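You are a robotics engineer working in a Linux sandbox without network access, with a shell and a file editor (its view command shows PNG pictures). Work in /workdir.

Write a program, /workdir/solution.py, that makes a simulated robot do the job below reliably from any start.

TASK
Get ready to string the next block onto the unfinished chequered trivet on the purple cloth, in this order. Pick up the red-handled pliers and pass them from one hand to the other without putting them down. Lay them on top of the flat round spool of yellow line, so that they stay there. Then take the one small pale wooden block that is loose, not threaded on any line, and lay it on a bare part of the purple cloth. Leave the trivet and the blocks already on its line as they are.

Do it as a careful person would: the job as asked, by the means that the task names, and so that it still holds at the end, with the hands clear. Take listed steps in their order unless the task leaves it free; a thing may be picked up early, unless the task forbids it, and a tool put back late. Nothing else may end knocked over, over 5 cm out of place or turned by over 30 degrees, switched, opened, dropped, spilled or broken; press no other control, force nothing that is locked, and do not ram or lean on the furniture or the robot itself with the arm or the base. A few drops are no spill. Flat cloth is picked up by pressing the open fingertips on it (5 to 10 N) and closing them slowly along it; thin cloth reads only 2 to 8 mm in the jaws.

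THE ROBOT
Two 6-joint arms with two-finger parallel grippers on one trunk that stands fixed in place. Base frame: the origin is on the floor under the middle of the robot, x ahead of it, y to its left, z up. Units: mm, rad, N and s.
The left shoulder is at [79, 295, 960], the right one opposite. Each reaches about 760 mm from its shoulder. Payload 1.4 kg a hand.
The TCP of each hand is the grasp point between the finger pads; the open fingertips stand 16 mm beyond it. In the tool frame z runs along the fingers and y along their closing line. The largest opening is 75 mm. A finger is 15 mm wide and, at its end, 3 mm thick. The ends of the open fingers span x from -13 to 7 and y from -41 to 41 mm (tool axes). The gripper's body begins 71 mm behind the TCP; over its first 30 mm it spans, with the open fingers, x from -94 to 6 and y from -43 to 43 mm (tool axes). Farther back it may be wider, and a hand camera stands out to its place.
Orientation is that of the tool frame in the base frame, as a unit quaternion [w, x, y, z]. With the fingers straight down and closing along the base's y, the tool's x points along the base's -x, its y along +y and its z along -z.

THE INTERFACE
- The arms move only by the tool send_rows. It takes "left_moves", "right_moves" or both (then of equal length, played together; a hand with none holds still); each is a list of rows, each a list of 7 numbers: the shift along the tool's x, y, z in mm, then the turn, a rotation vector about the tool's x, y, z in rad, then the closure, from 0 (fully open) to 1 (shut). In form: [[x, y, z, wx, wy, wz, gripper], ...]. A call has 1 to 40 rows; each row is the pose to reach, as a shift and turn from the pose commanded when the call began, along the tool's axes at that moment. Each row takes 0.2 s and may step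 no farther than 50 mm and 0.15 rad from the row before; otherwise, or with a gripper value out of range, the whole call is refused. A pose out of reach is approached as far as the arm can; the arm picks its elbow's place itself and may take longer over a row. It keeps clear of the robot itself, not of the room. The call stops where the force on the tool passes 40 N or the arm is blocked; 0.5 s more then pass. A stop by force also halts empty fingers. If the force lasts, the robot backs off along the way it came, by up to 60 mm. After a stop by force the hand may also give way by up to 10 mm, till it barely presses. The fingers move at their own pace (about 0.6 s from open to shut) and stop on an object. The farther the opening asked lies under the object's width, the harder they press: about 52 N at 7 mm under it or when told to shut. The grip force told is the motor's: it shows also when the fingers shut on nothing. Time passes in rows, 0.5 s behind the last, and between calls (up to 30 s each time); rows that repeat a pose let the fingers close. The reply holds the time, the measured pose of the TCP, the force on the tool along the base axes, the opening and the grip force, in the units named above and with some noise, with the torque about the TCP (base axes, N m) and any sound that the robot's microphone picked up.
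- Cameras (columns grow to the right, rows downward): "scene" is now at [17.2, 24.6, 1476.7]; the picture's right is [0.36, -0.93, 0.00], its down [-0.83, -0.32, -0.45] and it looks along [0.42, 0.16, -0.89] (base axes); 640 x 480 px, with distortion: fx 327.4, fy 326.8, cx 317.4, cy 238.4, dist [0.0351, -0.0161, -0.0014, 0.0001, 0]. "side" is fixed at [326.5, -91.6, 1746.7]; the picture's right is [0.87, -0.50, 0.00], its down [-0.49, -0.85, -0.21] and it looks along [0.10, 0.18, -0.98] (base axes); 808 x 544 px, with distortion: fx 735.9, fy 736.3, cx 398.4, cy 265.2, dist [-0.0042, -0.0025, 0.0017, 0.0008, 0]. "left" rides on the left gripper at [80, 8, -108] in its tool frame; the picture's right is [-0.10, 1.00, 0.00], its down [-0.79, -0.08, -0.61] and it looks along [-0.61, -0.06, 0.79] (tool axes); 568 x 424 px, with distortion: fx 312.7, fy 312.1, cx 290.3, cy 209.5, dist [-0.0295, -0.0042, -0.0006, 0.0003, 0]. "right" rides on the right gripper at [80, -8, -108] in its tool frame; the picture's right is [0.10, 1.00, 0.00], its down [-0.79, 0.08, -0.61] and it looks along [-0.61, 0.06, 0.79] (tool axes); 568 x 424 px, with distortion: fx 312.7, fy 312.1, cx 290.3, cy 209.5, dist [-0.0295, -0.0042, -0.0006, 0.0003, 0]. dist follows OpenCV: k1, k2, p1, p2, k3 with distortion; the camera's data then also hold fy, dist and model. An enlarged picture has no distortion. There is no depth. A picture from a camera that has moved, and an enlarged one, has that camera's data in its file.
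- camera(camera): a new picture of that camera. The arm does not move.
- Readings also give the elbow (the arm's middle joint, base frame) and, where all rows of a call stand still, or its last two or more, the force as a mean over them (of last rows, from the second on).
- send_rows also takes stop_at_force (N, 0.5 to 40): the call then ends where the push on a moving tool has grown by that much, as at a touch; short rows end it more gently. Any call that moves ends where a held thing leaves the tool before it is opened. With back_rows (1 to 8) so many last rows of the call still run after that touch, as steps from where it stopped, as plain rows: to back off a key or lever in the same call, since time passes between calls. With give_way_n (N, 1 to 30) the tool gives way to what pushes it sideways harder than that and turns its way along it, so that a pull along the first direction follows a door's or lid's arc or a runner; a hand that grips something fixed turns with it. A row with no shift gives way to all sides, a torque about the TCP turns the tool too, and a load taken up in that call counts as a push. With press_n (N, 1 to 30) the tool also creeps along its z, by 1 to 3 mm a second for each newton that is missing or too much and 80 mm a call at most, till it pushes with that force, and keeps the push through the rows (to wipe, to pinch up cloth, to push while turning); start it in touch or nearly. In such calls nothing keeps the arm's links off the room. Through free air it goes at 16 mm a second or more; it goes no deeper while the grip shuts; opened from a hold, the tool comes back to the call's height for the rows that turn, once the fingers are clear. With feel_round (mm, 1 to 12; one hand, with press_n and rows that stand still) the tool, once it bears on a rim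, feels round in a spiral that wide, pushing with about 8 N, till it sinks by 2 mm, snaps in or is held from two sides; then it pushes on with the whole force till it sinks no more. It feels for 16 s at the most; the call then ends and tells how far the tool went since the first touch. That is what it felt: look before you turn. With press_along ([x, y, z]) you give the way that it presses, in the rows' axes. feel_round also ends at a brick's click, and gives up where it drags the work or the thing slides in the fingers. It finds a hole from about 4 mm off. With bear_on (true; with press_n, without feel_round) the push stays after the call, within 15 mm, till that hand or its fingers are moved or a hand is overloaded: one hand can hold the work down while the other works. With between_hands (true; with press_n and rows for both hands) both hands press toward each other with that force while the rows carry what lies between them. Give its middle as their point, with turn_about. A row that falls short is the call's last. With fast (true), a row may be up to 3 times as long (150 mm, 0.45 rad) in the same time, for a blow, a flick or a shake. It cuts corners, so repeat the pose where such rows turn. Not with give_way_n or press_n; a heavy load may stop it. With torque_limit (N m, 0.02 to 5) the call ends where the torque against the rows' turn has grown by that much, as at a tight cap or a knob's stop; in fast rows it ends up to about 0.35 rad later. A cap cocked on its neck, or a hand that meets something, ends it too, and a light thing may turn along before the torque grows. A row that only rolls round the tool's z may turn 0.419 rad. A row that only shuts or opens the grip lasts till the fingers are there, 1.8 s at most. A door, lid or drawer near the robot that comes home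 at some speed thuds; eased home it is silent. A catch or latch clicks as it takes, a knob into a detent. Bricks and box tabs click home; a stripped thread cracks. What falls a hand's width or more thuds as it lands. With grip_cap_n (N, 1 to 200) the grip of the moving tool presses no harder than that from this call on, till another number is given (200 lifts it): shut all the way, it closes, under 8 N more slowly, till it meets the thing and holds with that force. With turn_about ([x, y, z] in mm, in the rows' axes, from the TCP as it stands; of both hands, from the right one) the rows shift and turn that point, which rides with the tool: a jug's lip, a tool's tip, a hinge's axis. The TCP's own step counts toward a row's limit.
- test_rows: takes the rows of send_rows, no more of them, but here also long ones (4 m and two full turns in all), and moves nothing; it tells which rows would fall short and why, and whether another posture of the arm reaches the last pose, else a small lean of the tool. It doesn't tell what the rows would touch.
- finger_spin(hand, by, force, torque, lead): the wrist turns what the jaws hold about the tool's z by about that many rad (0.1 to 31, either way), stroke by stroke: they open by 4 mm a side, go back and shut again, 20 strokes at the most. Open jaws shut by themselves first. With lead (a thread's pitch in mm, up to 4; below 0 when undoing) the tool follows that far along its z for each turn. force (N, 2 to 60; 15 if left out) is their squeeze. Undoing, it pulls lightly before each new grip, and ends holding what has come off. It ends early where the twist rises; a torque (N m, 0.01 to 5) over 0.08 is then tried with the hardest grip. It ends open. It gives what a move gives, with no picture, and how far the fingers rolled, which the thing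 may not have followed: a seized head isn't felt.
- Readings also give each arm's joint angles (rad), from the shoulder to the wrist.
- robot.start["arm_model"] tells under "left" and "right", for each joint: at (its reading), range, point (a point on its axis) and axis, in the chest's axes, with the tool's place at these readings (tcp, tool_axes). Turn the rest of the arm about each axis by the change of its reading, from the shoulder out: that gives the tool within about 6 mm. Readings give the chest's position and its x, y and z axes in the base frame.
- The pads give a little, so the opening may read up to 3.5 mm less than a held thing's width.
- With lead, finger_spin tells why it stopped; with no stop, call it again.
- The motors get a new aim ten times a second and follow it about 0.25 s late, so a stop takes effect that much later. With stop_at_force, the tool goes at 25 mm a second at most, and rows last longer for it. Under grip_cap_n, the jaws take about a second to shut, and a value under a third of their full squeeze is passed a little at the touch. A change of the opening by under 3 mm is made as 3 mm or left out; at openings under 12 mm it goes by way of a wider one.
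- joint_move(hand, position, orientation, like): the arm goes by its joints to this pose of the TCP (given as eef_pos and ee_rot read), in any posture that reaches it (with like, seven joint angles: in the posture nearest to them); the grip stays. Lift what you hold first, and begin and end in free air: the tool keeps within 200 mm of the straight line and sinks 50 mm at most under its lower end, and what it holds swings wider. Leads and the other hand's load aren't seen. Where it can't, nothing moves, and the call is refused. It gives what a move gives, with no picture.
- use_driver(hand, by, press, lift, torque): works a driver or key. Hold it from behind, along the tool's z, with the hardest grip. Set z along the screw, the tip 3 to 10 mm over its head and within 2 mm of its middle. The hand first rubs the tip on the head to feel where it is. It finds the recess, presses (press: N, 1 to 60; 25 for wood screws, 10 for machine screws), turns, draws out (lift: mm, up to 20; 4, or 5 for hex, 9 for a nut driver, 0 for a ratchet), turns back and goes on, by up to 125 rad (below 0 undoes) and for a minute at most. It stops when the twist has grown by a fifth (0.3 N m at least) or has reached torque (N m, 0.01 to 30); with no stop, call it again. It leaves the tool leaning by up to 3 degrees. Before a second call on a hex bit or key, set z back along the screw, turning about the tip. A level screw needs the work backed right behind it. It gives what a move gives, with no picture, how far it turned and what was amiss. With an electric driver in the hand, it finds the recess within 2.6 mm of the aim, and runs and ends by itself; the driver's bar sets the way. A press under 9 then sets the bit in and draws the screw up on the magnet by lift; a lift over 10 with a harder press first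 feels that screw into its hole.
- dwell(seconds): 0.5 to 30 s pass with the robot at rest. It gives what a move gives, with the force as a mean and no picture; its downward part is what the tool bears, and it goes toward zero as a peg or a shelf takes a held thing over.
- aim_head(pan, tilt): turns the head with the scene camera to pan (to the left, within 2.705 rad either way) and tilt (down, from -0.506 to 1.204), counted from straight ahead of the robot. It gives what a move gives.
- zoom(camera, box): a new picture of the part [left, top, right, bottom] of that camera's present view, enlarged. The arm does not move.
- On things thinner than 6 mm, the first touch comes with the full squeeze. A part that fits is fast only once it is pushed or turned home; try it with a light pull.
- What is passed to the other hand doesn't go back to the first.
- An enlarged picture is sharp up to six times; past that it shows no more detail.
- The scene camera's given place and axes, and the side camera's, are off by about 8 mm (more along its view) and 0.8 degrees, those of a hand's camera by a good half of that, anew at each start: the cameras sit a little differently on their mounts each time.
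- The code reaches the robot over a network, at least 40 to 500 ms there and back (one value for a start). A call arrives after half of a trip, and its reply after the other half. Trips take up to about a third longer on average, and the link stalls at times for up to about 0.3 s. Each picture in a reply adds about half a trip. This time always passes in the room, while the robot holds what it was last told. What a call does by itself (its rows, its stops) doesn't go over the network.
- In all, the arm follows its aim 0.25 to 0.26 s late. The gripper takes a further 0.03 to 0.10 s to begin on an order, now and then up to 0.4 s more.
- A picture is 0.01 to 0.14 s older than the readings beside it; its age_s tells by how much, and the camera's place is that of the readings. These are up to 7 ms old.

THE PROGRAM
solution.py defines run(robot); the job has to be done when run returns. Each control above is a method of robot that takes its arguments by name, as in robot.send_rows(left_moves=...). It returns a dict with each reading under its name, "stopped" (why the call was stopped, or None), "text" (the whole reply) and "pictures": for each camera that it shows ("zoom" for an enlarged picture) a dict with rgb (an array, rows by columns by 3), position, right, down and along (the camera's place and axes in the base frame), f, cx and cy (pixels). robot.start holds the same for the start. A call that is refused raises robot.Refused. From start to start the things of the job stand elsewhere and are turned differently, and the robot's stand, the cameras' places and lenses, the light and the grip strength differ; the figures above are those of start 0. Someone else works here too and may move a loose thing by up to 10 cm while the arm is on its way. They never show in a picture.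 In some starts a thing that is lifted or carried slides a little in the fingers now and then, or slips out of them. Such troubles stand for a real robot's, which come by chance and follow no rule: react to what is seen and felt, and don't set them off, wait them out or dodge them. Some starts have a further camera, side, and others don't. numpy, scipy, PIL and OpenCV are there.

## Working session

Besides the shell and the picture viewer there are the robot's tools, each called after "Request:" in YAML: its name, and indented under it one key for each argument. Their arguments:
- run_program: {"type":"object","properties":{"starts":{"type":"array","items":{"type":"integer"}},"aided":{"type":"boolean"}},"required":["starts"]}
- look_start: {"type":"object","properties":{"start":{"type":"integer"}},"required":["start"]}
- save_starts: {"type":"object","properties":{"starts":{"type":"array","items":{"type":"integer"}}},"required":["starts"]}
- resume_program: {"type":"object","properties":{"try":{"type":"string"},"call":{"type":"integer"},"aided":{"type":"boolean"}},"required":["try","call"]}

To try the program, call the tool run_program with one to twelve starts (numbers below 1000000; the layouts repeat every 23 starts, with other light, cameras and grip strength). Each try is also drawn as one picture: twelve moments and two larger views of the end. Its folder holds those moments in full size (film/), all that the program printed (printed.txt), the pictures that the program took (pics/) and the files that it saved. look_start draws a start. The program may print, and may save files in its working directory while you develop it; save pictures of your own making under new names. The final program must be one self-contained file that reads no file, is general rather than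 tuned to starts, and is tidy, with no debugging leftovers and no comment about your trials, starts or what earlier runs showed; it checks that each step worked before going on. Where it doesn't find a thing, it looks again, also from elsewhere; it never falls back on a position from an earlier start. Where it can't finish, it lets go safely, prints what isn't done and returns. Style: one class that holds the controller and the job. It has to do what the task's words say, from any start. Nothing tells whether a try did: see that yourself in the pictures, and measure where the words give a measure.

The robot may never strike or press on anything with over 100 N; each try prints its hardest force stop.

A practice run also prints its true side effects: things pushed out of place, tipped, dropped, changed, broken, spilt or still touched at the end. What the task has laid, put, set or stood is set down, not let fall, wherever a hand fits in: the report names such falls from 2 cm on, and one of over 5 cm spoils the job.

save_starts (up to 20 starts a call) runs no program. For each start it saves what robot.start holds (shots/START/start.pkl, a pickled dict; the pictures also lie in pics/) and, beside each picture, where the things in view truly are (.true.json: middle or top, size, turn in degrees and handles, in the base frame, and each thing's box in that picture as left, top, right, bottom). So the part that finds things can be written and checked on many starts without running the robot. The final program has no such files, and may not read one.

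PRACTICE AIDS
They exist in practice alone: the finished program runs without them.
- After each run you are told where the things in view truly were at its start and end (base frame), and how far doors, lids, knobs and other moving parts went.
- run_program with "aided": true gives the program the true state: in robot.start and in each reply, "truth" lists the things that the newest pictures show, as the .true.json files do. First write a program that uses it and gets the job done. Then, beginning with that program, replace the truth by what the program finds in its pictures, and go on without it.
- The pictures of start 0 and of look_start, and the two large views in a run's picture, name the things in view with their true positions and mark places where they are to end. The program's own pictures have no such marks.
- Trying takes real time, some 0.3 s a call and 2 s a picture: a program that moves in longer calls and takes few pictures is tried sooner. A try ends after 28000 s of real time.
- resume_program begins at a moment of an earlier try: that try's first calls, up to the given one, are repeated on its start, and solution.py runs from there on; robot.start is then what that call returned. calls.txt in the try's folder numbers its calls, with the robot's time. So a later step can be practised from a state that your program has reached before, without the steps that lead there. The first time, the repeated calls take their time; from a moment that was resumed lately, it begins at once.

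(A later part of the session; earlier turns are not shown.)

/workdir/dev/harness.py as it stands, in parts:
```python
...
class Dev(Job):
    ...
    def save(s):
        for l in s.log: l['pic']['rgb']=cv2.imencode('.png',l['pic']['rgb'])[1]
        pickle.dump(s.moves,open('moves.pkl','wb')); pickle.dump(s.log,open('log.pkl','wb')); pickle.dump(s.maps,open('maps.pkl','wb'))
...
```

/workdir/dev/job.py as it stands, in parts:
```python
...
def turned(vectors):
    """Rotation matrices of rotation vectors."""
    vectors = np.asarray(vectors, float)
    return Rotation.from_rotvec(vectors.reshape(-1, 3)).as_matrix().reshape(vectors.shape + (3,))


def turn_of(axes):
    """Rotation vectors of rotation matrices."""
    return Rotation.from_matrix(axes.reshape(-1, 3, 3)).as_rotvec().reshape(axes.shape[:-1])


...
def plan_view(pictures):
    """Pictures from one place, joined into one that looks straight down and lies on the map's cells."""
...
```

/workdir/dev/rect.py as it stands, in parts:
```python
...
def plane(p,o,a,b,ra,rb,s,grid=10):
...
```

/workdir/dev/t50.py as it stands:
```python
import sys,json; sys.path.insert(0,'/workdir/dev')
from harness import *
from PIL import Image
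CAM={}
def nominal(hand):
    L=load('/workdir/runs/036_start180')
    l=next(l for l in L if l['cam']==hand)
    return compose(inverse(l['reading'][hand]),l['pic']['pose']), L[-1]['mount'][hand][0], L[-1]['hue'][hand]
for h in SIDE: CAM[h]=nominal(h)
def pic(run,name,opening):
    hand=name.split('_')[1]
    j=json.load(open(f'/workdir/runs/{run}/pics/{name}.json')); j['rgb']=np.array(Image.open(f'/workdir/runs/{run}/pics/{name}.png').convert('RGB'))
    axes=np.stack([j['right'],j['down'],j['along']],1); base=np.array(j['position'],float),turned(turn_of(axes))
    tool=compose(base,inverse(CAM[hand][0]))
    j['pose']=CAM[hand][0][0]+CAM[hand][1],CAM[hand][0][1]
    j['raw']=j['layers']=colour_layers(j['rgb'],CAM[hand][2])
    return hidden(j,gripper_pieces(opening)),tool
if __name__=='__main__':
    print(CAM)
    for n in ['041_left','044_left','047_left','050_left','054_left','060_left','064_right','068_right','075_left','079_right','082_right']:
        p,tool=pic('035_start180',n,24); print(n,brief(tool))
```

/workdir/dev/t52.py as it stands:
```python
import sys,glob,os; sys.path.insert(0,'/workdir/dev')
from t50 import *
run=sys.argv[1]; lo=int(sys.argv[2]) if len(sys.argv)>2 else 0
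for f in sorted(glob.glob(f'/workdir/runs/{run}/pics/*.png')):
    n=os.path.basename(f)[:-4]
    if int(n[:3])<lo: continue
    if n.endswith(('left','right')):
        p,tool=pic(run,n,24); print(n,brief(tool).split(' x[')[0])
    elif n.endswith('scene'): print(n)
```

Request:
resume_program:
  try: "040_start192"
  call: 53

```text
start 192: the program ran to its end; ended at 175 s after 2 calls; force stops 0; side effects: pliers was dropped, not set down; pliers was let fall 6 cm into its place; picture: runs/041_start192/film.png
truly, at the start (base frame, mm): pliers middle [322.0, 296.0, 768.0], turned -93.0 degrees; line spool middle [618.0, -54.0, 771.0], turned 124.0 degrees; pale wooden block middle [711.0, -13.0, 764.0], turned -103.0 degrees; microfibre cloth middle [562.0, 216.0, 761.0], its own corners [[527.0, 336.0, 762.0], [452.0, 153.0, 762.0], [598.0, 93.0, 762.0], [672.0, 282.0, 762.0]], 100% lying open; working line middle [495.0, 116.0, 762.0]; block pair middle [497.0, 191.0, 767.0], turned to -0.1 degrees (shut 0.0, open 16.0); threading needle middle [518.0, 34.0, 761.0], turned -35.0 degrees; outer strung block middle [517.0, 160.0, 766.0], turned -3.0 degrees; block pair middle [505.0, 216.0, 767.0], turned to -0.1 degrees (shut 0.0, open 16.0); inner strung block middle [523.0, 186.0, 766.0], turned -17.0 degrees; block pair middle [512.0, 241.0, 767.0], turned to -1.5 degrees (shut 0.0, open 16.0); block pair middle [530.0, 208.0, 766.0], turned to -0.1 degrees (shut 0.0, open 16.0); spool line middle [639.0, -111.0, 764.0]; block pair middle [547.0, 176.0, 766.0], turned to -0.1 degrees (shut 0.0, open 16.0); block pair middle [520.0, 265.0, 767.0], turned to 0.0 degrees (shut 0.0, open 16.0); block pair middle [537.0, 233.0,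 766.0], turned to -0.8 degrees (shut 0.0, open 16.0)
truly, at the end (base frame, mm): pliers middle [312.0, 248.0, 768.0], turned -75.0 degrees; line spool middle [618.0, -54.0, 771.0], turned 124.0 degrees; pale wooden block middle [610.0, 41.0, 764.0], turned -100.0 degrees; microfibre cloth middle [562.0, 216.0, 761.0], its own corners [[527.0, 336.0, 762.0], [452.0, 153.0, 762.0], [598.0, 93.0, 762.0], [672.0, 282.0, 762.0]], 100% lying open; block pair middle [497.0, 191.0, 767.0], turned to -0.1 degrees (shut 0.0, open 16.0); block pair middle [505.0, 216.0, 767.0], turned to -0.1 degrees (shut 0.0, open 16.0); block pair middle [512.0, 241.0, 767.0], turned to -1.5 degrees (shut 0.0, open 16.0); block pair middle [520.0, 265.0, 767.0], turned to 0.0 degrees (shut 0.0, open 16.0); inner strung block middle [523.0, 186.0, 766.0], turned -17.0 degrees; block pair middle [530.0, 208.0, 766.0], turned to -0.1 degrees (shut 0.0, open 16.0); outer strung block middle [517.0, 160.0, 766.0], turned -3.0 degrees; block pair middle [527.0, 290.0, 767.0], turned to 0.1 degrees (shut 0.0, open 16.0); block pair middle [537.0, 233.0, 766.0], turned to -0.8 degrees (shut 0.0, open 16.0); working line middle [495.0, 116.0, 762.0]; block pair middle [545.0, 258.0, 766.0], turned to 0.0 degrees (shut 0.0, open 16.0); block pair middle [547.0, 176.0, 766.0], turned to -0.1 degrees (shut 0.0, open 16.0)
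truly, parts that move: block pair turns from 0 (shut) to 16 (open) degrees: -0.1 at the start, -0.1 to -0.1 on the way, -0.1 at the end; block pair turns from 0 (shut) to 16 (open) degrees: -0.1 at the start, -0.1 to -0.1 on the way, -0.1 at the end; block pair turns from 0 (shut) to 16 (open) degrees: -1.5 at the start, -1.5 to -1.5 on the way, -1.5 at the end; block pair turns from 0 (shut) to 16 (open) degrees: -0.1 at the start, -0.1 to -0.1 on the way, -0.1 at the end; block pair turns from 0 (shut) to 16 (open) degrees: -0.1 at the start, -0.1 to -0.1 on the way, -0.1 at the end; block pair turns from 0 (shut) to 16 (open) degrees: 0 at the start, 0 to 0 on the way, 0 at the end; block pair turns from 0 (shut) to 16 (open) degrees: -0.8 at the start, -0.8 to -0.8 on the way, -0.8 at the end; block pair turns from 0 (shut) to 16 (open) degrees: -0.1 at the start, -0.1 to -0.1 on the way, -0.1 at the end
time: 173.8
left_eef_pos: [358.7, 231.4, 855.7]
left_ee_rot: [0.089, 0.624, 0.775, -0.032]
left_contact_force: [-1.9, 0.0, -0.4]
left_ft_torque: [0.09, 0.03, -0.04]
left_opening: 0.0
left_grip_force: 44.9
left_joint angles: [0.281, 0.192, 0.0, 2.11, 0.698, 1.443, -1.065]
left_elbow: [127.1, 280.1, 1219.1]
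right_eef_pos: [288.2, -361.4, 959.1]
right_ee_rot: [0.047, 0.124, 0.991, -0.008]
right_contact_force: [0.2, 0.1, 0.2]
right_ft_torque: [0.03, -0.01, -0.02]
right_opening: 75.1
right_grip_force: 0.0
right_joint angles: [-0.26, -0.054, 0.0, 1.948, 1.152, 1.573, -0.01]
right_elbow: [66.1, -300.9, 1224.1]
left joints allow a turn about the tool's z of: [0.873, -3.316]
chest position: [-0.0, 0.1, 960.2]
chest axes: [[1.0, 0.0, 0.0], [0.0, 1.0, 0.0], [0.0, 0.0, 1.0]]
head pan, tilt: [0.248, 1.002]
stopped in row 10 (left hand): the held thing left the tool; the commanded pose is now the measured one
None
```

```bash
cd /workdir && grep -n "WEIGHTS =\|PADS =\|BALANCE =\|HINGE =\|^HEAD\|^HANDLE\|^JAW" dev/job.py; cat > solution.py <<'E'
import numpy as np
def show(tag, r):
    t = [x for x in (r.get("truth") or []) if "plier" in str(x.get("name", x))]
    print(tag, r["time"], np.round(r["left_eef_pos"], 1), r["left_opening"], r["left_grip_force"], r["left_ft_torque"], r["stopped"], {k: v for k, v in t[0].items() if k not in ("name", "box", "size")} if t else None)
def run(robot):
    show("start", robot.start)
    show("cam", robot.camera(camera="left"))
    for i in range(3):
        robot.dwell(seconds=5)
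        show("dwell", robot.camera(camera="left"))
    for i in range(8):
        rows = [[0, 0, 0, 0, 0, 0, 1]] * 0 + [[-4 * k, 0, -1.5 * k, 0, 0.012 * k, 0.03 * k, 1] for k in range(1, 4)]
        r = robot.send_rows(left_moves=rows)
        print(r["stopped"], r["left_opening"])
        show("move", robot.camera(camera="left"))
        if r["left_opening"] < 3:
            break
E
```

```text
24:PADS = np.array([-1.0, 0.0, 9.0])                           # where the pads meet a low thing (tool frame)
41:HANDLE = np.array([[-82, 20.3, 6.7], [-60, 21, 6.65], [-40, 20.85, 6.7], [-25, 19.7, 6.8], [-12, 18.2, 7.05],
43:JAW = np.array([[40, 11.4, 0], [69.5, 12.5, 0], [87.5, 6.7, 0], [87.5, 0, 0]])   # one side of the pliers' head
44:HINGE = np.array([47.0, 0, 0])
593:WEIGHTS = {"pliers": 2.5, "block": 0.0}
595:BALANCE = {"pliers": np.array([8.0, 0, 0]), "block": np.zeros(3)}
```

Request:
resume_program:
  try: "040_start192"
  call: 52
  aided: true

```text
start 192: the program crashed; ended at 163 s after 1 calls; force stops 0; side effects: pliers is still touched; pliers/arm is still touched; picture: runs/042_start192/film.png
truly, at the start (base frame, mm): pliers middle [322.0, 296.0, 768.0], turned -93.0 degrees; line spool middle [618.0, -54.0, 771.0], turned 124.0 degrees; pale wooden block middle [711.0, -13.0, 764.0], turned -103.0 degrees; microfibre cloth middle [562.0, 216.0, 761.0], its own corners [[527.0, 336.0, 762.0], [452.0, 153.0, 762.0], [598.0, 93.0, 762.0], [672.0, 282.0, 762.0]], 100% lying open; working line middle [495.0, 116.0, 762.0]; block pair middle [497.0, 191.0, 767.0], turned to -0.1 degrees (shut 0.0, open 16.0); threading needle middle [518.0, 34.0, 761.0], turned -35.0 degrees; outer strung block middle [517.0, 160.0, 766.0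], turned -3.0 degrees; block pair middle [505.0, 216.0, 767.0], turned to -0.1 degrees (shut 0.0, open 16.0); inner strung block middle [523.0, 186.0, 766.0], turned -17.0 degrees; block pair middle [512.0, 241.0, 767.0], turned to -1.5 degrees (shut 0.0, open 16.0); block pair middle [530.0, 208.0, 766.0], turned to -0.1 degrees (shut 0.0, open 16.0); spool line middle [639.0, -111.0, 764.0]; block pair middle [547.0, 176.0, 766.0], turned to -0.1 degrees (shut 0.0, open 16.0); block pair middle [520.0, 265.0, 767.0], turned to 0.0 degrees (shut 0.0, open 16.0); block pair middle [537.0, 233.0, 766.0], turned to -0.8 degrees (shut 0.0, open 16.0)
truly, at the end (base frame, mm): pliers middle [324.0, 298.0, 826.0], turned -93.0 degrees; line spool middle [618.0, -54.0, 771.0], turned 124.0 degrees; pale wooden block middle [610.0, 41.0, 764.0], turned -100.0 degrees; microfibre cloth middle [562.0, 216.0, 761.0], its own corners [[527.0, 336.0, 762.0], [452.0, 153.0, 762.0], [598.0, 93.0, 762.0], [672.0, 282.0, 762.0]], 100% lying open; block pair middle [497.0, 191.0, 767.0], turned to -0.1 degrees (shut 0.0, open 16.0); block pair middle [505.0, 216.0, 767.0], turned to -0.1 degrees (shut 0.0, open 16.0); block pair middle [512.0, 241.0, 767.0], turned to -1.5 degrees (shut 0.0, open 16.0); block pair middle [520.0, 265.0, 767.0], turned to 0.0 degrees (shut 0.0, open 16.0); block pair middle [527.0, 290.0, 767.0], turned to 0.1 degrees (shut 0.0, open 16.0); inner strung block middle [523.0, 186.0, 766.0], turned -17.0 degrees; block pair middle [530.0, 208.0, 766.0], turned to -0.1 degrees (shut 0.0, open 16.0); outer strung block middle [517.0, 160.0, 766.0], turned -3.0 degrees; block pair middle [537.0, 233.0, 766.0], turned to -0.8 degrees (shut 0.0, open 16.0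); working line middle [495.0, 116.0, 762.0]; block pair middle [545.0, 258.0, 766.0], turned to 0.0 degrees (shut 0.0, open 16.0); block pair middle [552.0, 282.0, 766.0], turned to 0.1 degrees (shut 0.0, open 16.0)
truly, parts that move: block pair turns from 0 (shut) to 16 (open) degrees: -0.1 at the start, -0.1 to -0.1 on the way, -0.1 at the end; block pair turns from 0 (shut) to 16 (open) degrees: -0.1 at the start, -0.1 to -0.1 on the way, -0.1 at the end; block pair turns from 0 (shut) to 16 (open) degrees: -1.5 at the start, -1.5 to -1.5 on the way, -1.5 at the end; block pair turns from 0 (shut) to 16 (open) degrees: -0.1 at the start, -0.1 to -0.1 on the way, -0.1 at the end; block pair turns from 0 (shut) to 16 (open) degrees: -0.1 at the start, -0.1 to -0.1 on the way, -0.1 at the end; block pair turns from 0 (shut) to 16 (open) degrees: 0 at the start, 0 to 0 on the way, 0 at the end; block pair turns from 0 (shut) to 16 (open) degrees: -0.8 at the start, -0.8 to -0.8 on the way, -0.8 at the end; block pair turns from 0 (shut) to 16 (open) degrees: -0.1 at the start, -0.1 to -0.1 on the way, -0.1 at the end
start 163.0 [333.9 250.6 836.6] 22.9 58.2 [-0.05, -0.02, 0.05] None {'centre': [324.0, 298.0, 826.0], 'yaw': -93.0, 'tilt': 1, 'foot_top_z': [816.0, 836.0], 'handles': [[334.0, 338.0, 825.0]]}
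Traceback (most recent call last):
  File "solution.py", line 7, in run
    show("cam", robot.camera(camera="left"))
    ~~~~^^^^^^^^^^^^^^^^^^^^^^^^^^^^^^^^^^^^
  File "solution.py", line 4, in show
    print(tag, r["time"], np.round(r["left_eef_pos"], 1), r["left_opening"], r["left_grip_force"], r["left_ft_torque"], r["stopped"], {k: v for k, v in t[0].items() if k not in ("name", "box", "size")} if t else None)
               ~^^^^^^^^
KeyError: 'time'
```

```bash
cd /workdir && cat > solution.py <<'E'
import numpy as np
def show(tag, r, robot):
    t = [x for x in (robot.camera(camera="left").get("truth") or []) if "plier" in str(x.get("name", x))]
    print(tag, r["time"], np.round(r["left_eef_pos"], 1), r["left_opening"], r["left_grip_force"], r["stopped"], {k: v for k, v in t[0].items() if k in ("centre", "yaw", "tilt")} if t else None)
def run(robot):
    show("start", robot.start, robot)
    for i in range(2):
        show("dwell", robot.dwell(seconds=5), robot)
    for i in range(8):
        rows = [[-4 * k, 0, -1.5 * k, 0, 0.012 * k, 0.03 * k, 1] for k in range(1, 4)]
        r = robot.send_rows(left_moves=rows)
        show("move", r, robot)
        if r["left_opening"] < 3:
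            break
E
```

```text
(no output)
```

Request:
resume_program:
  try: "040_start192"
  call: 52
  aided: true

```text
start 192: the program ran to its end; ended at 180 s after 9 calls; force stops 0; side effects: pliers was dropped, not set down; pliers was let fall 6 cm into its place; picture: runs/043_start192/film.png
truly, at the start (base frame, mm): pliers middle [322.0, 296.0, 768.0], turned -93.0 degrees; line spool middle [618.0, -54.0, 771.0], turned 124.0 degrees; pale wooden block middle [711.0, -13.0, 764.0], turned -103.0 degrees; microfibre cloth middle [562.0, 216.0, 761.0], its own corners [[527.0, 336.0, 762.0], [452.0, 153.0, 762.0], [598.0, 93.0, 762.0], [672.0, 282.0, 762.0]], 100% lying open; working line middle [495.0, 116.0, 762.0]; block pair middle [497.0, 191.0, 767.0], turned to -0.1 degrees (shut 0.0, open 16.0); threading needle middle [518.0, 34.0, 761.0], turned -35.0 degrees; outer strung block middle [517.0, 160.0, 766.0], turned -3.0 degrees; block pair middle [505.0, 216.0, 767.0], turned to -0.1 degrees (shut 0.0, open 16.0); inner strung block middle [523.0, 186.0, 766.0], turned -17.0 degrees; block pair middle [512.0, 241.0, 767.0], turned to -1.5 degrees (shut 0.0, open 16.0); block pair middle [530.0, 208.0, 766.0], turned to -0.1 degrees (shut 0.0, open 16.0); spool line middle [639.0, -111.0, 764.0]; block pair middle [547.0, 176.0, 766.0], turned to -0.1 degrees (shut 0.0, open 16.0); block pair middle [520.0, 265.0, 767.0], turned to 0.0 degrees (shut 0.0, open 16.0); block pair middle [537.0, 233.0, 766.0], turned to -0.8 degrees (shut 0.0, open 16.0)
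truly, at the end (base frame, mm): pliers middle [324.0, 254.0, 768.0], turned -72.0 degrees; line spool middle [618.0, -54.0, 771.0], turned 124.0 degrees; pale wooden block middle [610.0, 41.0, 764.0], turned -100.0 degrees; microfibre cloth middle [562.0, 216.0, 761.0], its own corners [[527.0, 336.0, 762.0], [452.0, 153.0, 762.0], [598.0, 93.0, 762.0], [672.0, 282.0, 762.0]], 100% lying open; block pair middle [497.0, 191.0, 767.0], turned to -0.1 degrees (shut 0.0, open 16.0); block pair middle [505.0, 216.0, 767.0], turned to -0.1 degrees (shut 0.0, open 16.0); block pair middle [512.0, 241.0, 767.0], turned to -1.5 degrees (shut 0.0, open 16.0); block pair middle [520.0, 265.0, 767.0], turned to 0.0 degrees (shut 0.0, open 16.0); inner strung block middle [523.0, 186.0, 766.0], turned -17.0 degrees; outer strung block middle [517.0, 160.0, 766.0], turned -3.0 degrees; block pair middle [530.0, 208.0, 766.0], turned to -0.1 degrees (shut 0.0, open 16.0); working line middle [495.0, 116.0, 762.0]; block pair middle [527.0, 290.0, 767.0], turned to 0.1 degrees (shut 0.0, open 16.0); block pair middle [537.0, 233.0, 766.0], turned to -0.8 degrees (shut 0.0, open 16.0); block pair middle [545.0, 258.0, 766.0], turned to 0.0 degrees (shut 0.0, open 16.0); block pair middle [547.0, 176.0, 766.0], turned to -0.1 degrees (shut 0.0, open 16.0)
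truly, parts that move: block pair turns from 0 (shut) to 16 (open) degrees: -0.1 at the start, -0.1 to -0.1 on the way, -0.1 at the end; block pair turns from 0 (shut) to 16 (open) degrees: -0.1 at the start, -0.1 to -0.1 on the way, -0.1 at the end; block pair turns from 0 (shut) to 16 (open) degrees: -1.5 at the start, -1.5 to -1.5 on the way, -1.5 at the end; block pair turns from 0 (shut) to 16 (open) degrees: -0.1 at the start, -0.1 to -0.1 on the way, -0.1 at the end; block pair turns from 0 (shut) to 16 (open) degrees: -0.1 at the start, -0.1 to -0.1 on the way, -0.1 at the end; block pair turns from 0 (shut) to 16 (open) degrees: 0 at the start, 0 to 0 on the way, 0 at the end; block pair turns from 0 (shut) to 16 (open) degrees: -0.8 at the start, -0.8 to -0.8 on the way, -0.8 at the end; block pair turns from 0 (shut) to 16 (open) degrees: 0.1 at the start, 0.1 to 0.1 on the way, 0.1 at the end
start 163.0 [333.9 250.6 836.6] 22.9 58.2 None {'centre': [324.0, 298.0, 826.0], 'yaw': -93.0, 'tilt': 1}
dwell 169.1 [334.1 250.6 836.8] 22.9 57.9 None {'centre': [324.0, 298.0, 826.0], 'yaw': -93.0, 'tilt': 2}
dwell 175.2 [334.2 250.6 836.9] 22.9 57.9 None {'centre': [324.0, 298.0, 826.0], 'yaw': -93.0, 'tilt': 2}
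move 176.9 [332.4 240.  841.3] 22.9 58.0 None {'centre': [326.0, 289.0, 832.0], 'yaw': -97.0, 'tilt': 1}
move 179.1 [333.4 229.6 850.2] 0.0 44.7 stopped in row 3 (left hand): the held thing left the tool; the commanded pose is now the measured one {'centre': [324.0, 254.0, 768.0], 'yaw': -72.0, 'tilt': 1}
```

```bash
cd /workdir && cat > solution.py <<'E'
import numpy as np
def show(tag, r, robot):
    t = [x for x in (robot.camera(camera="left").get("truth") or []) if "plier" in str(x.get("name", x))]
    print(tag, r["time"], np.round(r["left_eef_pos"], 1), r["left_opening"], r["left_grip_force"], r["stopped"], {k: v for k, v in t[0].items() if k in ("centre", "yaw", "tilt")} if t else None)
def run(robot):
    show("start", robot.start, robot)
    for i in range(8):
        rows = [[0, 0, 0, 0, -0.025 * k, 0, 1] for k in range(1, 4)]
        r = robot.send_rows(left_moves=rows)
        show("pitch", r, robot)
        if r["left_opening"] < 3:
            break
E
```

```text
(no output)
```

Request:
resume_program:
  try: "040_start192"
  call: 52
  aided: true

```text
start 192: the program ran to its end; ended at 177 s after 17 calls; force stops 0; side effects: pliers is still touched; pliers/arm is still touched; pliers doesn't lie flat; picture: runs/044_start192/film.png
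truly, at the start (base frame, mm): pliers middle [322.0, 296.0, 768.0], turned -93.0 degrees; line spool middle [618.0, -54.0, 771.0], turned 124.0 degrees; pale wooden block middle [711.0, -13.0, 764.0], turned -103.0 degrees; microfibre cloth middle [562.0, 216.0, 761.0], its own corners [[527.0, 336.0, 762.0], [452.0, 153.0, 762.0], [598.0, 93.0, 762.0], [672.0, 282.0, 762.0]], 100% lying open; working line middle [495.0, 116.0, 762.0]; block pair middle [497.0, 191.0, 767.0], turned to -0.1 degrees (shut 0.0, open 16.0); threading needle middle [518.0, 34.0, 761.0], turned -35.0 degrees; outer strung block middle [517.0, 160.0, 766.0], turned -3.0 degrees; block pair middle [505.0, 216.0, 767.0], turned to -0.1 degrees (shut 0.0, open 16.0); inner strung block middle [523.0, 186.0, 766.0], turned -17.0 degrees; block pair middle [512.0, 241.0, 767.0], turned to -1.5 degrees (shut 0.0, open 16.0); block pair middle [530.0, 208.0, 766.0], turned to -0.1 degrees (shut 0.0, open 16.0); spool line middle [639.0, -111.0, 764.0]; block pair middle [547.0, 176.0, 766.0], turned to -0.1 degrees (shut 0.0, open 16.0); block pair middle [520.0, 265.0, 767.0], turned to 0.0 degrees (shut 0.0, open 16.0); block pair middle [537.0, 233.0, 766.0], turned to -0.8 degrees (shut 0.0, open 16.0)
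truly, at the end (base frame, mm): pliers middle [330.0, 289.0, 811.0], turned -94.0 degrees; line spool middle [618.0, -54.0, 771.0], turned 124.0 degrees; pale wooden block middle [610.0, 41.0, 764.0], turned -100.0 degrees; microfibre cloth middle [562.0, 216.0, 761.0], its own corners [[527.0, 336.0, 762.0], [452.0, 153.0, 762.0], [598.0, 93.0, 762.0], [672.0, 282.0, 762.0]], 100% lying open; block pair middle [505.0, 216.0, 767.0], turned to -0.1 degrees (shut 0.0, open 16.0); block pair middle [497.0, 191.0, 767.0], turned to -0.1 degrees (shut 0.0, open 16.0); block pair middle [512.0, 241.0, 767.0], turned to -1.5 degrees (shut 0.0, open 16.0); block pair middle [520.0, 265.0, 767.0], turned to 0.0 degrees (shut 0.0, open 16.0); block pair middle [527.0, 290.0, 767.0], turned to 0.1 degrees (shut 0.0, open 16.0); block pair middle [530.0, 208.0, 766.0], turned to -0.1 degrees (shut 0.0, open 16.0); inner strung block middle [523.0, 186.0, 766.0], turned -17.0 degrees; block pair middle [537.0, 233.0, 766.0], turned to -0.8 degrees (shut 0.0, open 16.0); outer strung block middle [517.0, 160.0, 766.0], turned -3.0 degrees; block pair middle [545.0, 258.0, 766.0], turned to 0.0 degrees (shut 0.0, open 16.0); working line middle [495.0, 116.0, 762.0]; block pair middle [552.0, 282.0, 766.0], turned to 0.1 degrees (shut 0.0, open 16.0)
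truly, parts that move: block pair turns from 0 (shut) to 16 (open) degrees: -0.1 at the start, -0.1 to -0.1 on the way, -0.1 at the end; block pair turns from 0 (shut) to 16 (open) degrees: -0.1 at the start, -0.1 to -0.1 on the way, -0.1 at the end; block pair turns from 0 (shut) to 16 (open) degrees: -1.5 at the start, -1.5 to -1.5 on the way, -1.5 at the end; block pair turns from 0 (shut) to 16 (open) degrees: -0.1 at the start, -0.1 to -0.1 on the way, -0.1 at the end; block pair turns from 0 (shut) to 16 (open) degrees: -0.1 at the start, -0.1 to -0.1 on the way, -0.1 at the end; block pair turns from 0 (shut) to 16 (open) degrees: 0 at the start, 0 to 0 on the way, 0 at the end; block pair turns from 0 (shut) to 16 (open) degrees: -0.8 at the start, -0.8 to -0.8 on the way, -0.8 at the end; block pair turns from 0 (shut) to 16 (open) degrees: 0.1 at the start, 0.1 to 0.1 on the way, 0.1 at the end
start 163.0 [333.9 250.6 836.6] 22.9 58.2 None {'centre': [324.0, 298.0, 826.0], 'yaw': -93.0, 'tilt': 1}
pitch 164.7 [336.2 250.2 838.2] 22.9 58.3 None {'centre': [327.0, 297.0, 825.0], 'yaw': -93.0, 'tilt': 6}
pitch 166.4 [337.2 249.9 838.4] 22.9 58.1 None {'centre': [328.0, 295.0, 823.0], 'yaw': -93.0, 'tilt': 10}
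pitch 168.1 [336.8 251.2 839. ] 22.9 57.8 None {'centre': [328.0, 295.0, 820.0], 'yaw': -93.0, 'tilt': 14}
pitch 169.8 [335.8 251.2 840.1] 22.9 58.0 None {'centre': [328.0, 294.0, 819.0], 'yaw': -93.0, 'tilt': 18}
pitch 171.6 [335.4 252.3 841. ] 22.9 58.1 None {'centre': [328.0, 294.0, 818.0], 'yaw': -94.0, 'tilt': 22}
pitch 173.3 [335.9 252.7 840.6] 22.9 57.9 None {'centre': [329.0, 292.0, 815.0], 'yaw': -94.0, 'tilt': 26}
pitch 175.1 [336.4 253.  841.2] 22.9 58.2 None {'centre': [330.0, 291.0, 813.0], 'yaw': -94.0, 'tilt': 30}
pitch 176.8 [335.5 253.3 841.5] 22.9 58.1 None {'centre': [330.0, 289.0, 811.0], 'yaw': -94.0, 'tilt': 34}
```

```bash
cd /workdir && cp dev/job.py solution.py && cmp solution.py runs/040_start189/solution.py && echo same; python3 dev/t52.py 040_start197 10 | tr '\n' ';' | sed 's/;/;  /g' | fold -w 220; echo; python3 - <<'E'
from PIL import Image, ImageDraw
import glob
ims=[]
for s in range(189,201):
    fs=sorted(glob.glob(f'/workdir/runs/040_start{s}/pics/*_zoom.png'))[-4:]
    ims.append((s,fs))
print(ims[0])
print(Image.open(ims[0][1][0]).size)
E
grep -n "SURVEY_SPOTS =" -A2 dev/job.py
```

```text
same
015_left [319.3 300.2 847.3] z(-164,7);  017_left [306.9 307.5 813.9] z(-177,11);  020_left [308.6 307.8 796.2] z(-176,11);  022_left [308.  307.5 778.7] z(-176,11);  030_scene;  039_left [316.5 302.3 848.3] z(-179,10); 
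 041_left [314.3 304.1 814.2] z(180,12);  044_left [313.6 304.8 796.1] z(180,12);  046_left [313.2 305.8 778.5] z(-175,11);  050_left [317.9 306.1 807.5] z(-175,11);  056_left [495.1  42.1 892. ] z(-80,89);  059_right [5
22.  -59.4 886. ] z(71,76);  061_right [507.5 -22.8 894.1] z(72,73);  064_right [515.    5.6 893.2] z(73,73);  066_right [514.8  29.9 883.6] z(73,71);  071_right [510.  -38.1 897.8] z(72,71);  078_right [491.2 -74.9 870.
5] z(-25,20);  081_right [494.2 -67.9 841.7] z(-25,21);  083_right [495.5 -68.3 824. ] z(-24,21);  086_right [497.  -70.9 801.9] z(-26,20);  088_right [487.9 -66.  860.7] z(-25,20);  091_right [489.1 -77.7 874.3] z(15,21
);  093_right [494.8 -77.3 848.6] z(15,21);  096_right [495.8 -80.5 823.4] z(15,21);  098_right [495.6 -78.8 802. ] z(14,20);  105_right [485.3 -80.5 858.2] z(14,19);  109_scene;  118_left [648.9   5.1 835.7] z(-14,40); 
 120_left [658.1  -1.3 799. ] z(-12,42);  122_left [668.9  -3.1 780.4] z(-12,42);  125_left [678.5  -3.1 762.8] z(-11,43);  131_left [567.8  19.6 819.2] z(-12,46);  137_right [562.7   8.7 850.7] z(10,33);  140_right [565
.6  13.  820.2] z(13,34);  142_right [575.5  17.9 799.5] z(13,34);  144_right [579.3  18.2 782.7] z(13,34);  147_right [562.7  14.8 836.1] z(14,34);  150_right [479.  125.9 858.4] z(21,35);  152_right [490.  124.4 822.7]
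 z(31,35);  154_right [497.1 127.4 803.6] z(31,35);  156_right [502.3 130.3 786.5] z(31,36);  162_right [486.2 120.1 842.9] z(31,35);  166_scene;  
(189, ['/workdir/runs/040_start189/pics/153_zoom.png', '/workdir/runs/040_start189/pics/154_zoom.png', '/workdir/runs/040_start189/pics/155_zoom.png', '/workdir/runs/040_start189/pics/156_zoom.png'])
(640, 480)
34:SURVEY_SPOTS = np.array([[330, 400, 760.0], [620, 300, 760], [400, 0, 760], [680, -80, 760]])
35-
36-# The things.
```

```bash
cd /workdir && cat dev/t50.py | head -30; grep -n "def plan_view" -A22 dev/job.py; grep -n "^MAP_" dev/job.py
```

```text
import sys,json; sys.path.insert(0,'/workdir/dev')
from harness import *
from PIL import Image
CAM={}
def nominal(hand):
    L=load('/workdir/runs/036_start180')
    l=next(l for l in L if l['cam']==hand)
    return compose(inverse(l['reading'][hand]),l['pic']['pose']), L[-1]['mount'][hand][0], L[-1]['hue'][hand]
for h in SIDE: CAM[h]=nominal(h)
def pic(run,name,opening):
    hand=name.split('_')[1]
    j=json.load(open(f'/workdir/runs/{run}/pics/{name}.json')); j['rgb']=np.array(Image.open(f'/workdir/runs/{run}/pics/{name}.png').convert('RGB'))
    axes=np.stack([j['right'],j['down'],j['along']],1); base=np.array(j['position'],float),turned(turn_of(axes))
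    tool=compose(base,inverse(CAM[hand][0]))
    j['pose']=CAM[hand][0][0]+CAM[hand][1],CAM[hand][0][1]
    j['raw']=j['layers']=colour_layers(j['rgb'],CAM[hand][2])
    return hidden(j,gripper_pieces(opening)),tool
if __name__=='__main__':
    print(CAM)
    for n in ['041_left','044_left','047_left','050_left','054_left','060_left','064_right','068_right','075_left','079_right','082_right']:
        p,tool=pic('035_start180',n,24); print(n,brief(tool))
737:def plan_view(pictures):
738-    """Pictures from one place, joined into one that looks straight down and lies on the map's cells."""
739-    rgb = np.zeros(MAP_SHAPE + (3,), np.float32)
740-    for picture in pictures:
741-        colours = sample(picture, picture["rgb"], MAP_GRID, (np.nan,) * 3)
742-        rgb = np.where(np.isfinite(colours), colours, rgb)
743-    eye = pictures[0]["pose"][0]
744-    cx, cy = (eye[:2] - MAP_ORIGIN) / MAP_CELL
745-    return {"rgb": rgb, "pose": (eye, np.diag([1.0, 1, -1])), "f": (eye[2] - TABLE) / MAP_CELL, "cx": cx, "cy": cy}
746-
747-
748-def pale_spots(plan):
749-    """Where a plan shows something far lighter than its surroundings, as the block is and no tile of the mat."""
750-    green = plan["rgb"][..., 1]
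751-    return grown(blur(green, 2) > 1.8 * cv2.medianBlur(green.astype(np.uint8), 41), 4)
752-
753-
754-def weave_yaw(plan, mat):
755-    """The direction of the mat's longer pitch, from the two peaks in the spectrum of a plan view."""
756-    size = 1024
757-    brightness = np.log(plan["rgb"].sum(2) + 20)
758-    texture = np.clip(brightness - blur(brightness, 5), -0.3, 0.3) * blur(grown(mat, -8), 4)
759-    power = blur(np.abs(np.fft.fftshift(np.fft.fft2(texture, (size, size)))) ** 2, 1.5)
52:MAP_ORIGIN, MAP_CELL, MAP_SHAPE = np.array([100.0, -600.0]), 1.5, (900, 600)
196:MAP_GRID = level_grid(MAP_ORIGIN, MAP_CELL, MAP_SHAPE, TABLE)
```

```bash
cd /workdir && cat > dev/ends.py <<'E'
"""Montage of the last head pictures of runs, laid onto the table plane."""
import sys, glob, json, os
sys.path.insert(0, '/workdir/dev')
import numpy as np, cv2
from PIL import Image, ImageDraw
import job
def load(f):
    j = json.load(open(f[:-4] + '.json')); j['rgb'] = np.array(Image.open(f).convert('RGB'))
    j['pose'] = np.array(j['position'], float), job.turned(job.turn_of(np.stack([j['right'], j['down'], j['along']], 1)))
    return j
runs = sorted(glob.glob(f'/workdir/runs/{sys.argv[1]}_start*'))
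tiles = []
for r in runs:
    fs = sorted(glob.glob(r + '/pics/*_scene.png'))[-1:] + sorted(glob.glob(r + '/pics/*_zoom.png'))[-4:]
    rgb = job.plan_view([load(f) for f in fs])['rgb'].astype(np.uint8)
    c = lambda v, o: int((v - o) / 1.5)
    t = rgb[c(-280, -600):c(380, -600), c(300, 100):c(720, 100)]
    t = np.rot90(t)[:, ::-1]
    im = Image.fromarray(np.ascontiguousarray(t)); ImageDraw.Draw(im).text((4, 4), os.path.basename(r), fill=(255, 255, 0))
    tiles.append(im)
w, h = tiles[0].size
out = Image.new('RGB', (3 * w, h * ((len(tiles) + 2) // 3)))
for i, t in enumerate(tiles):
    out.paste(t, (i % 3 * w, i // 3 * h))
out.save(f'/workdir/dev/ends_{sys.argv[1]}.png'); print(out.size)
E
python3 dev/ends.py 040
```

```text
(1320, 1120)
```

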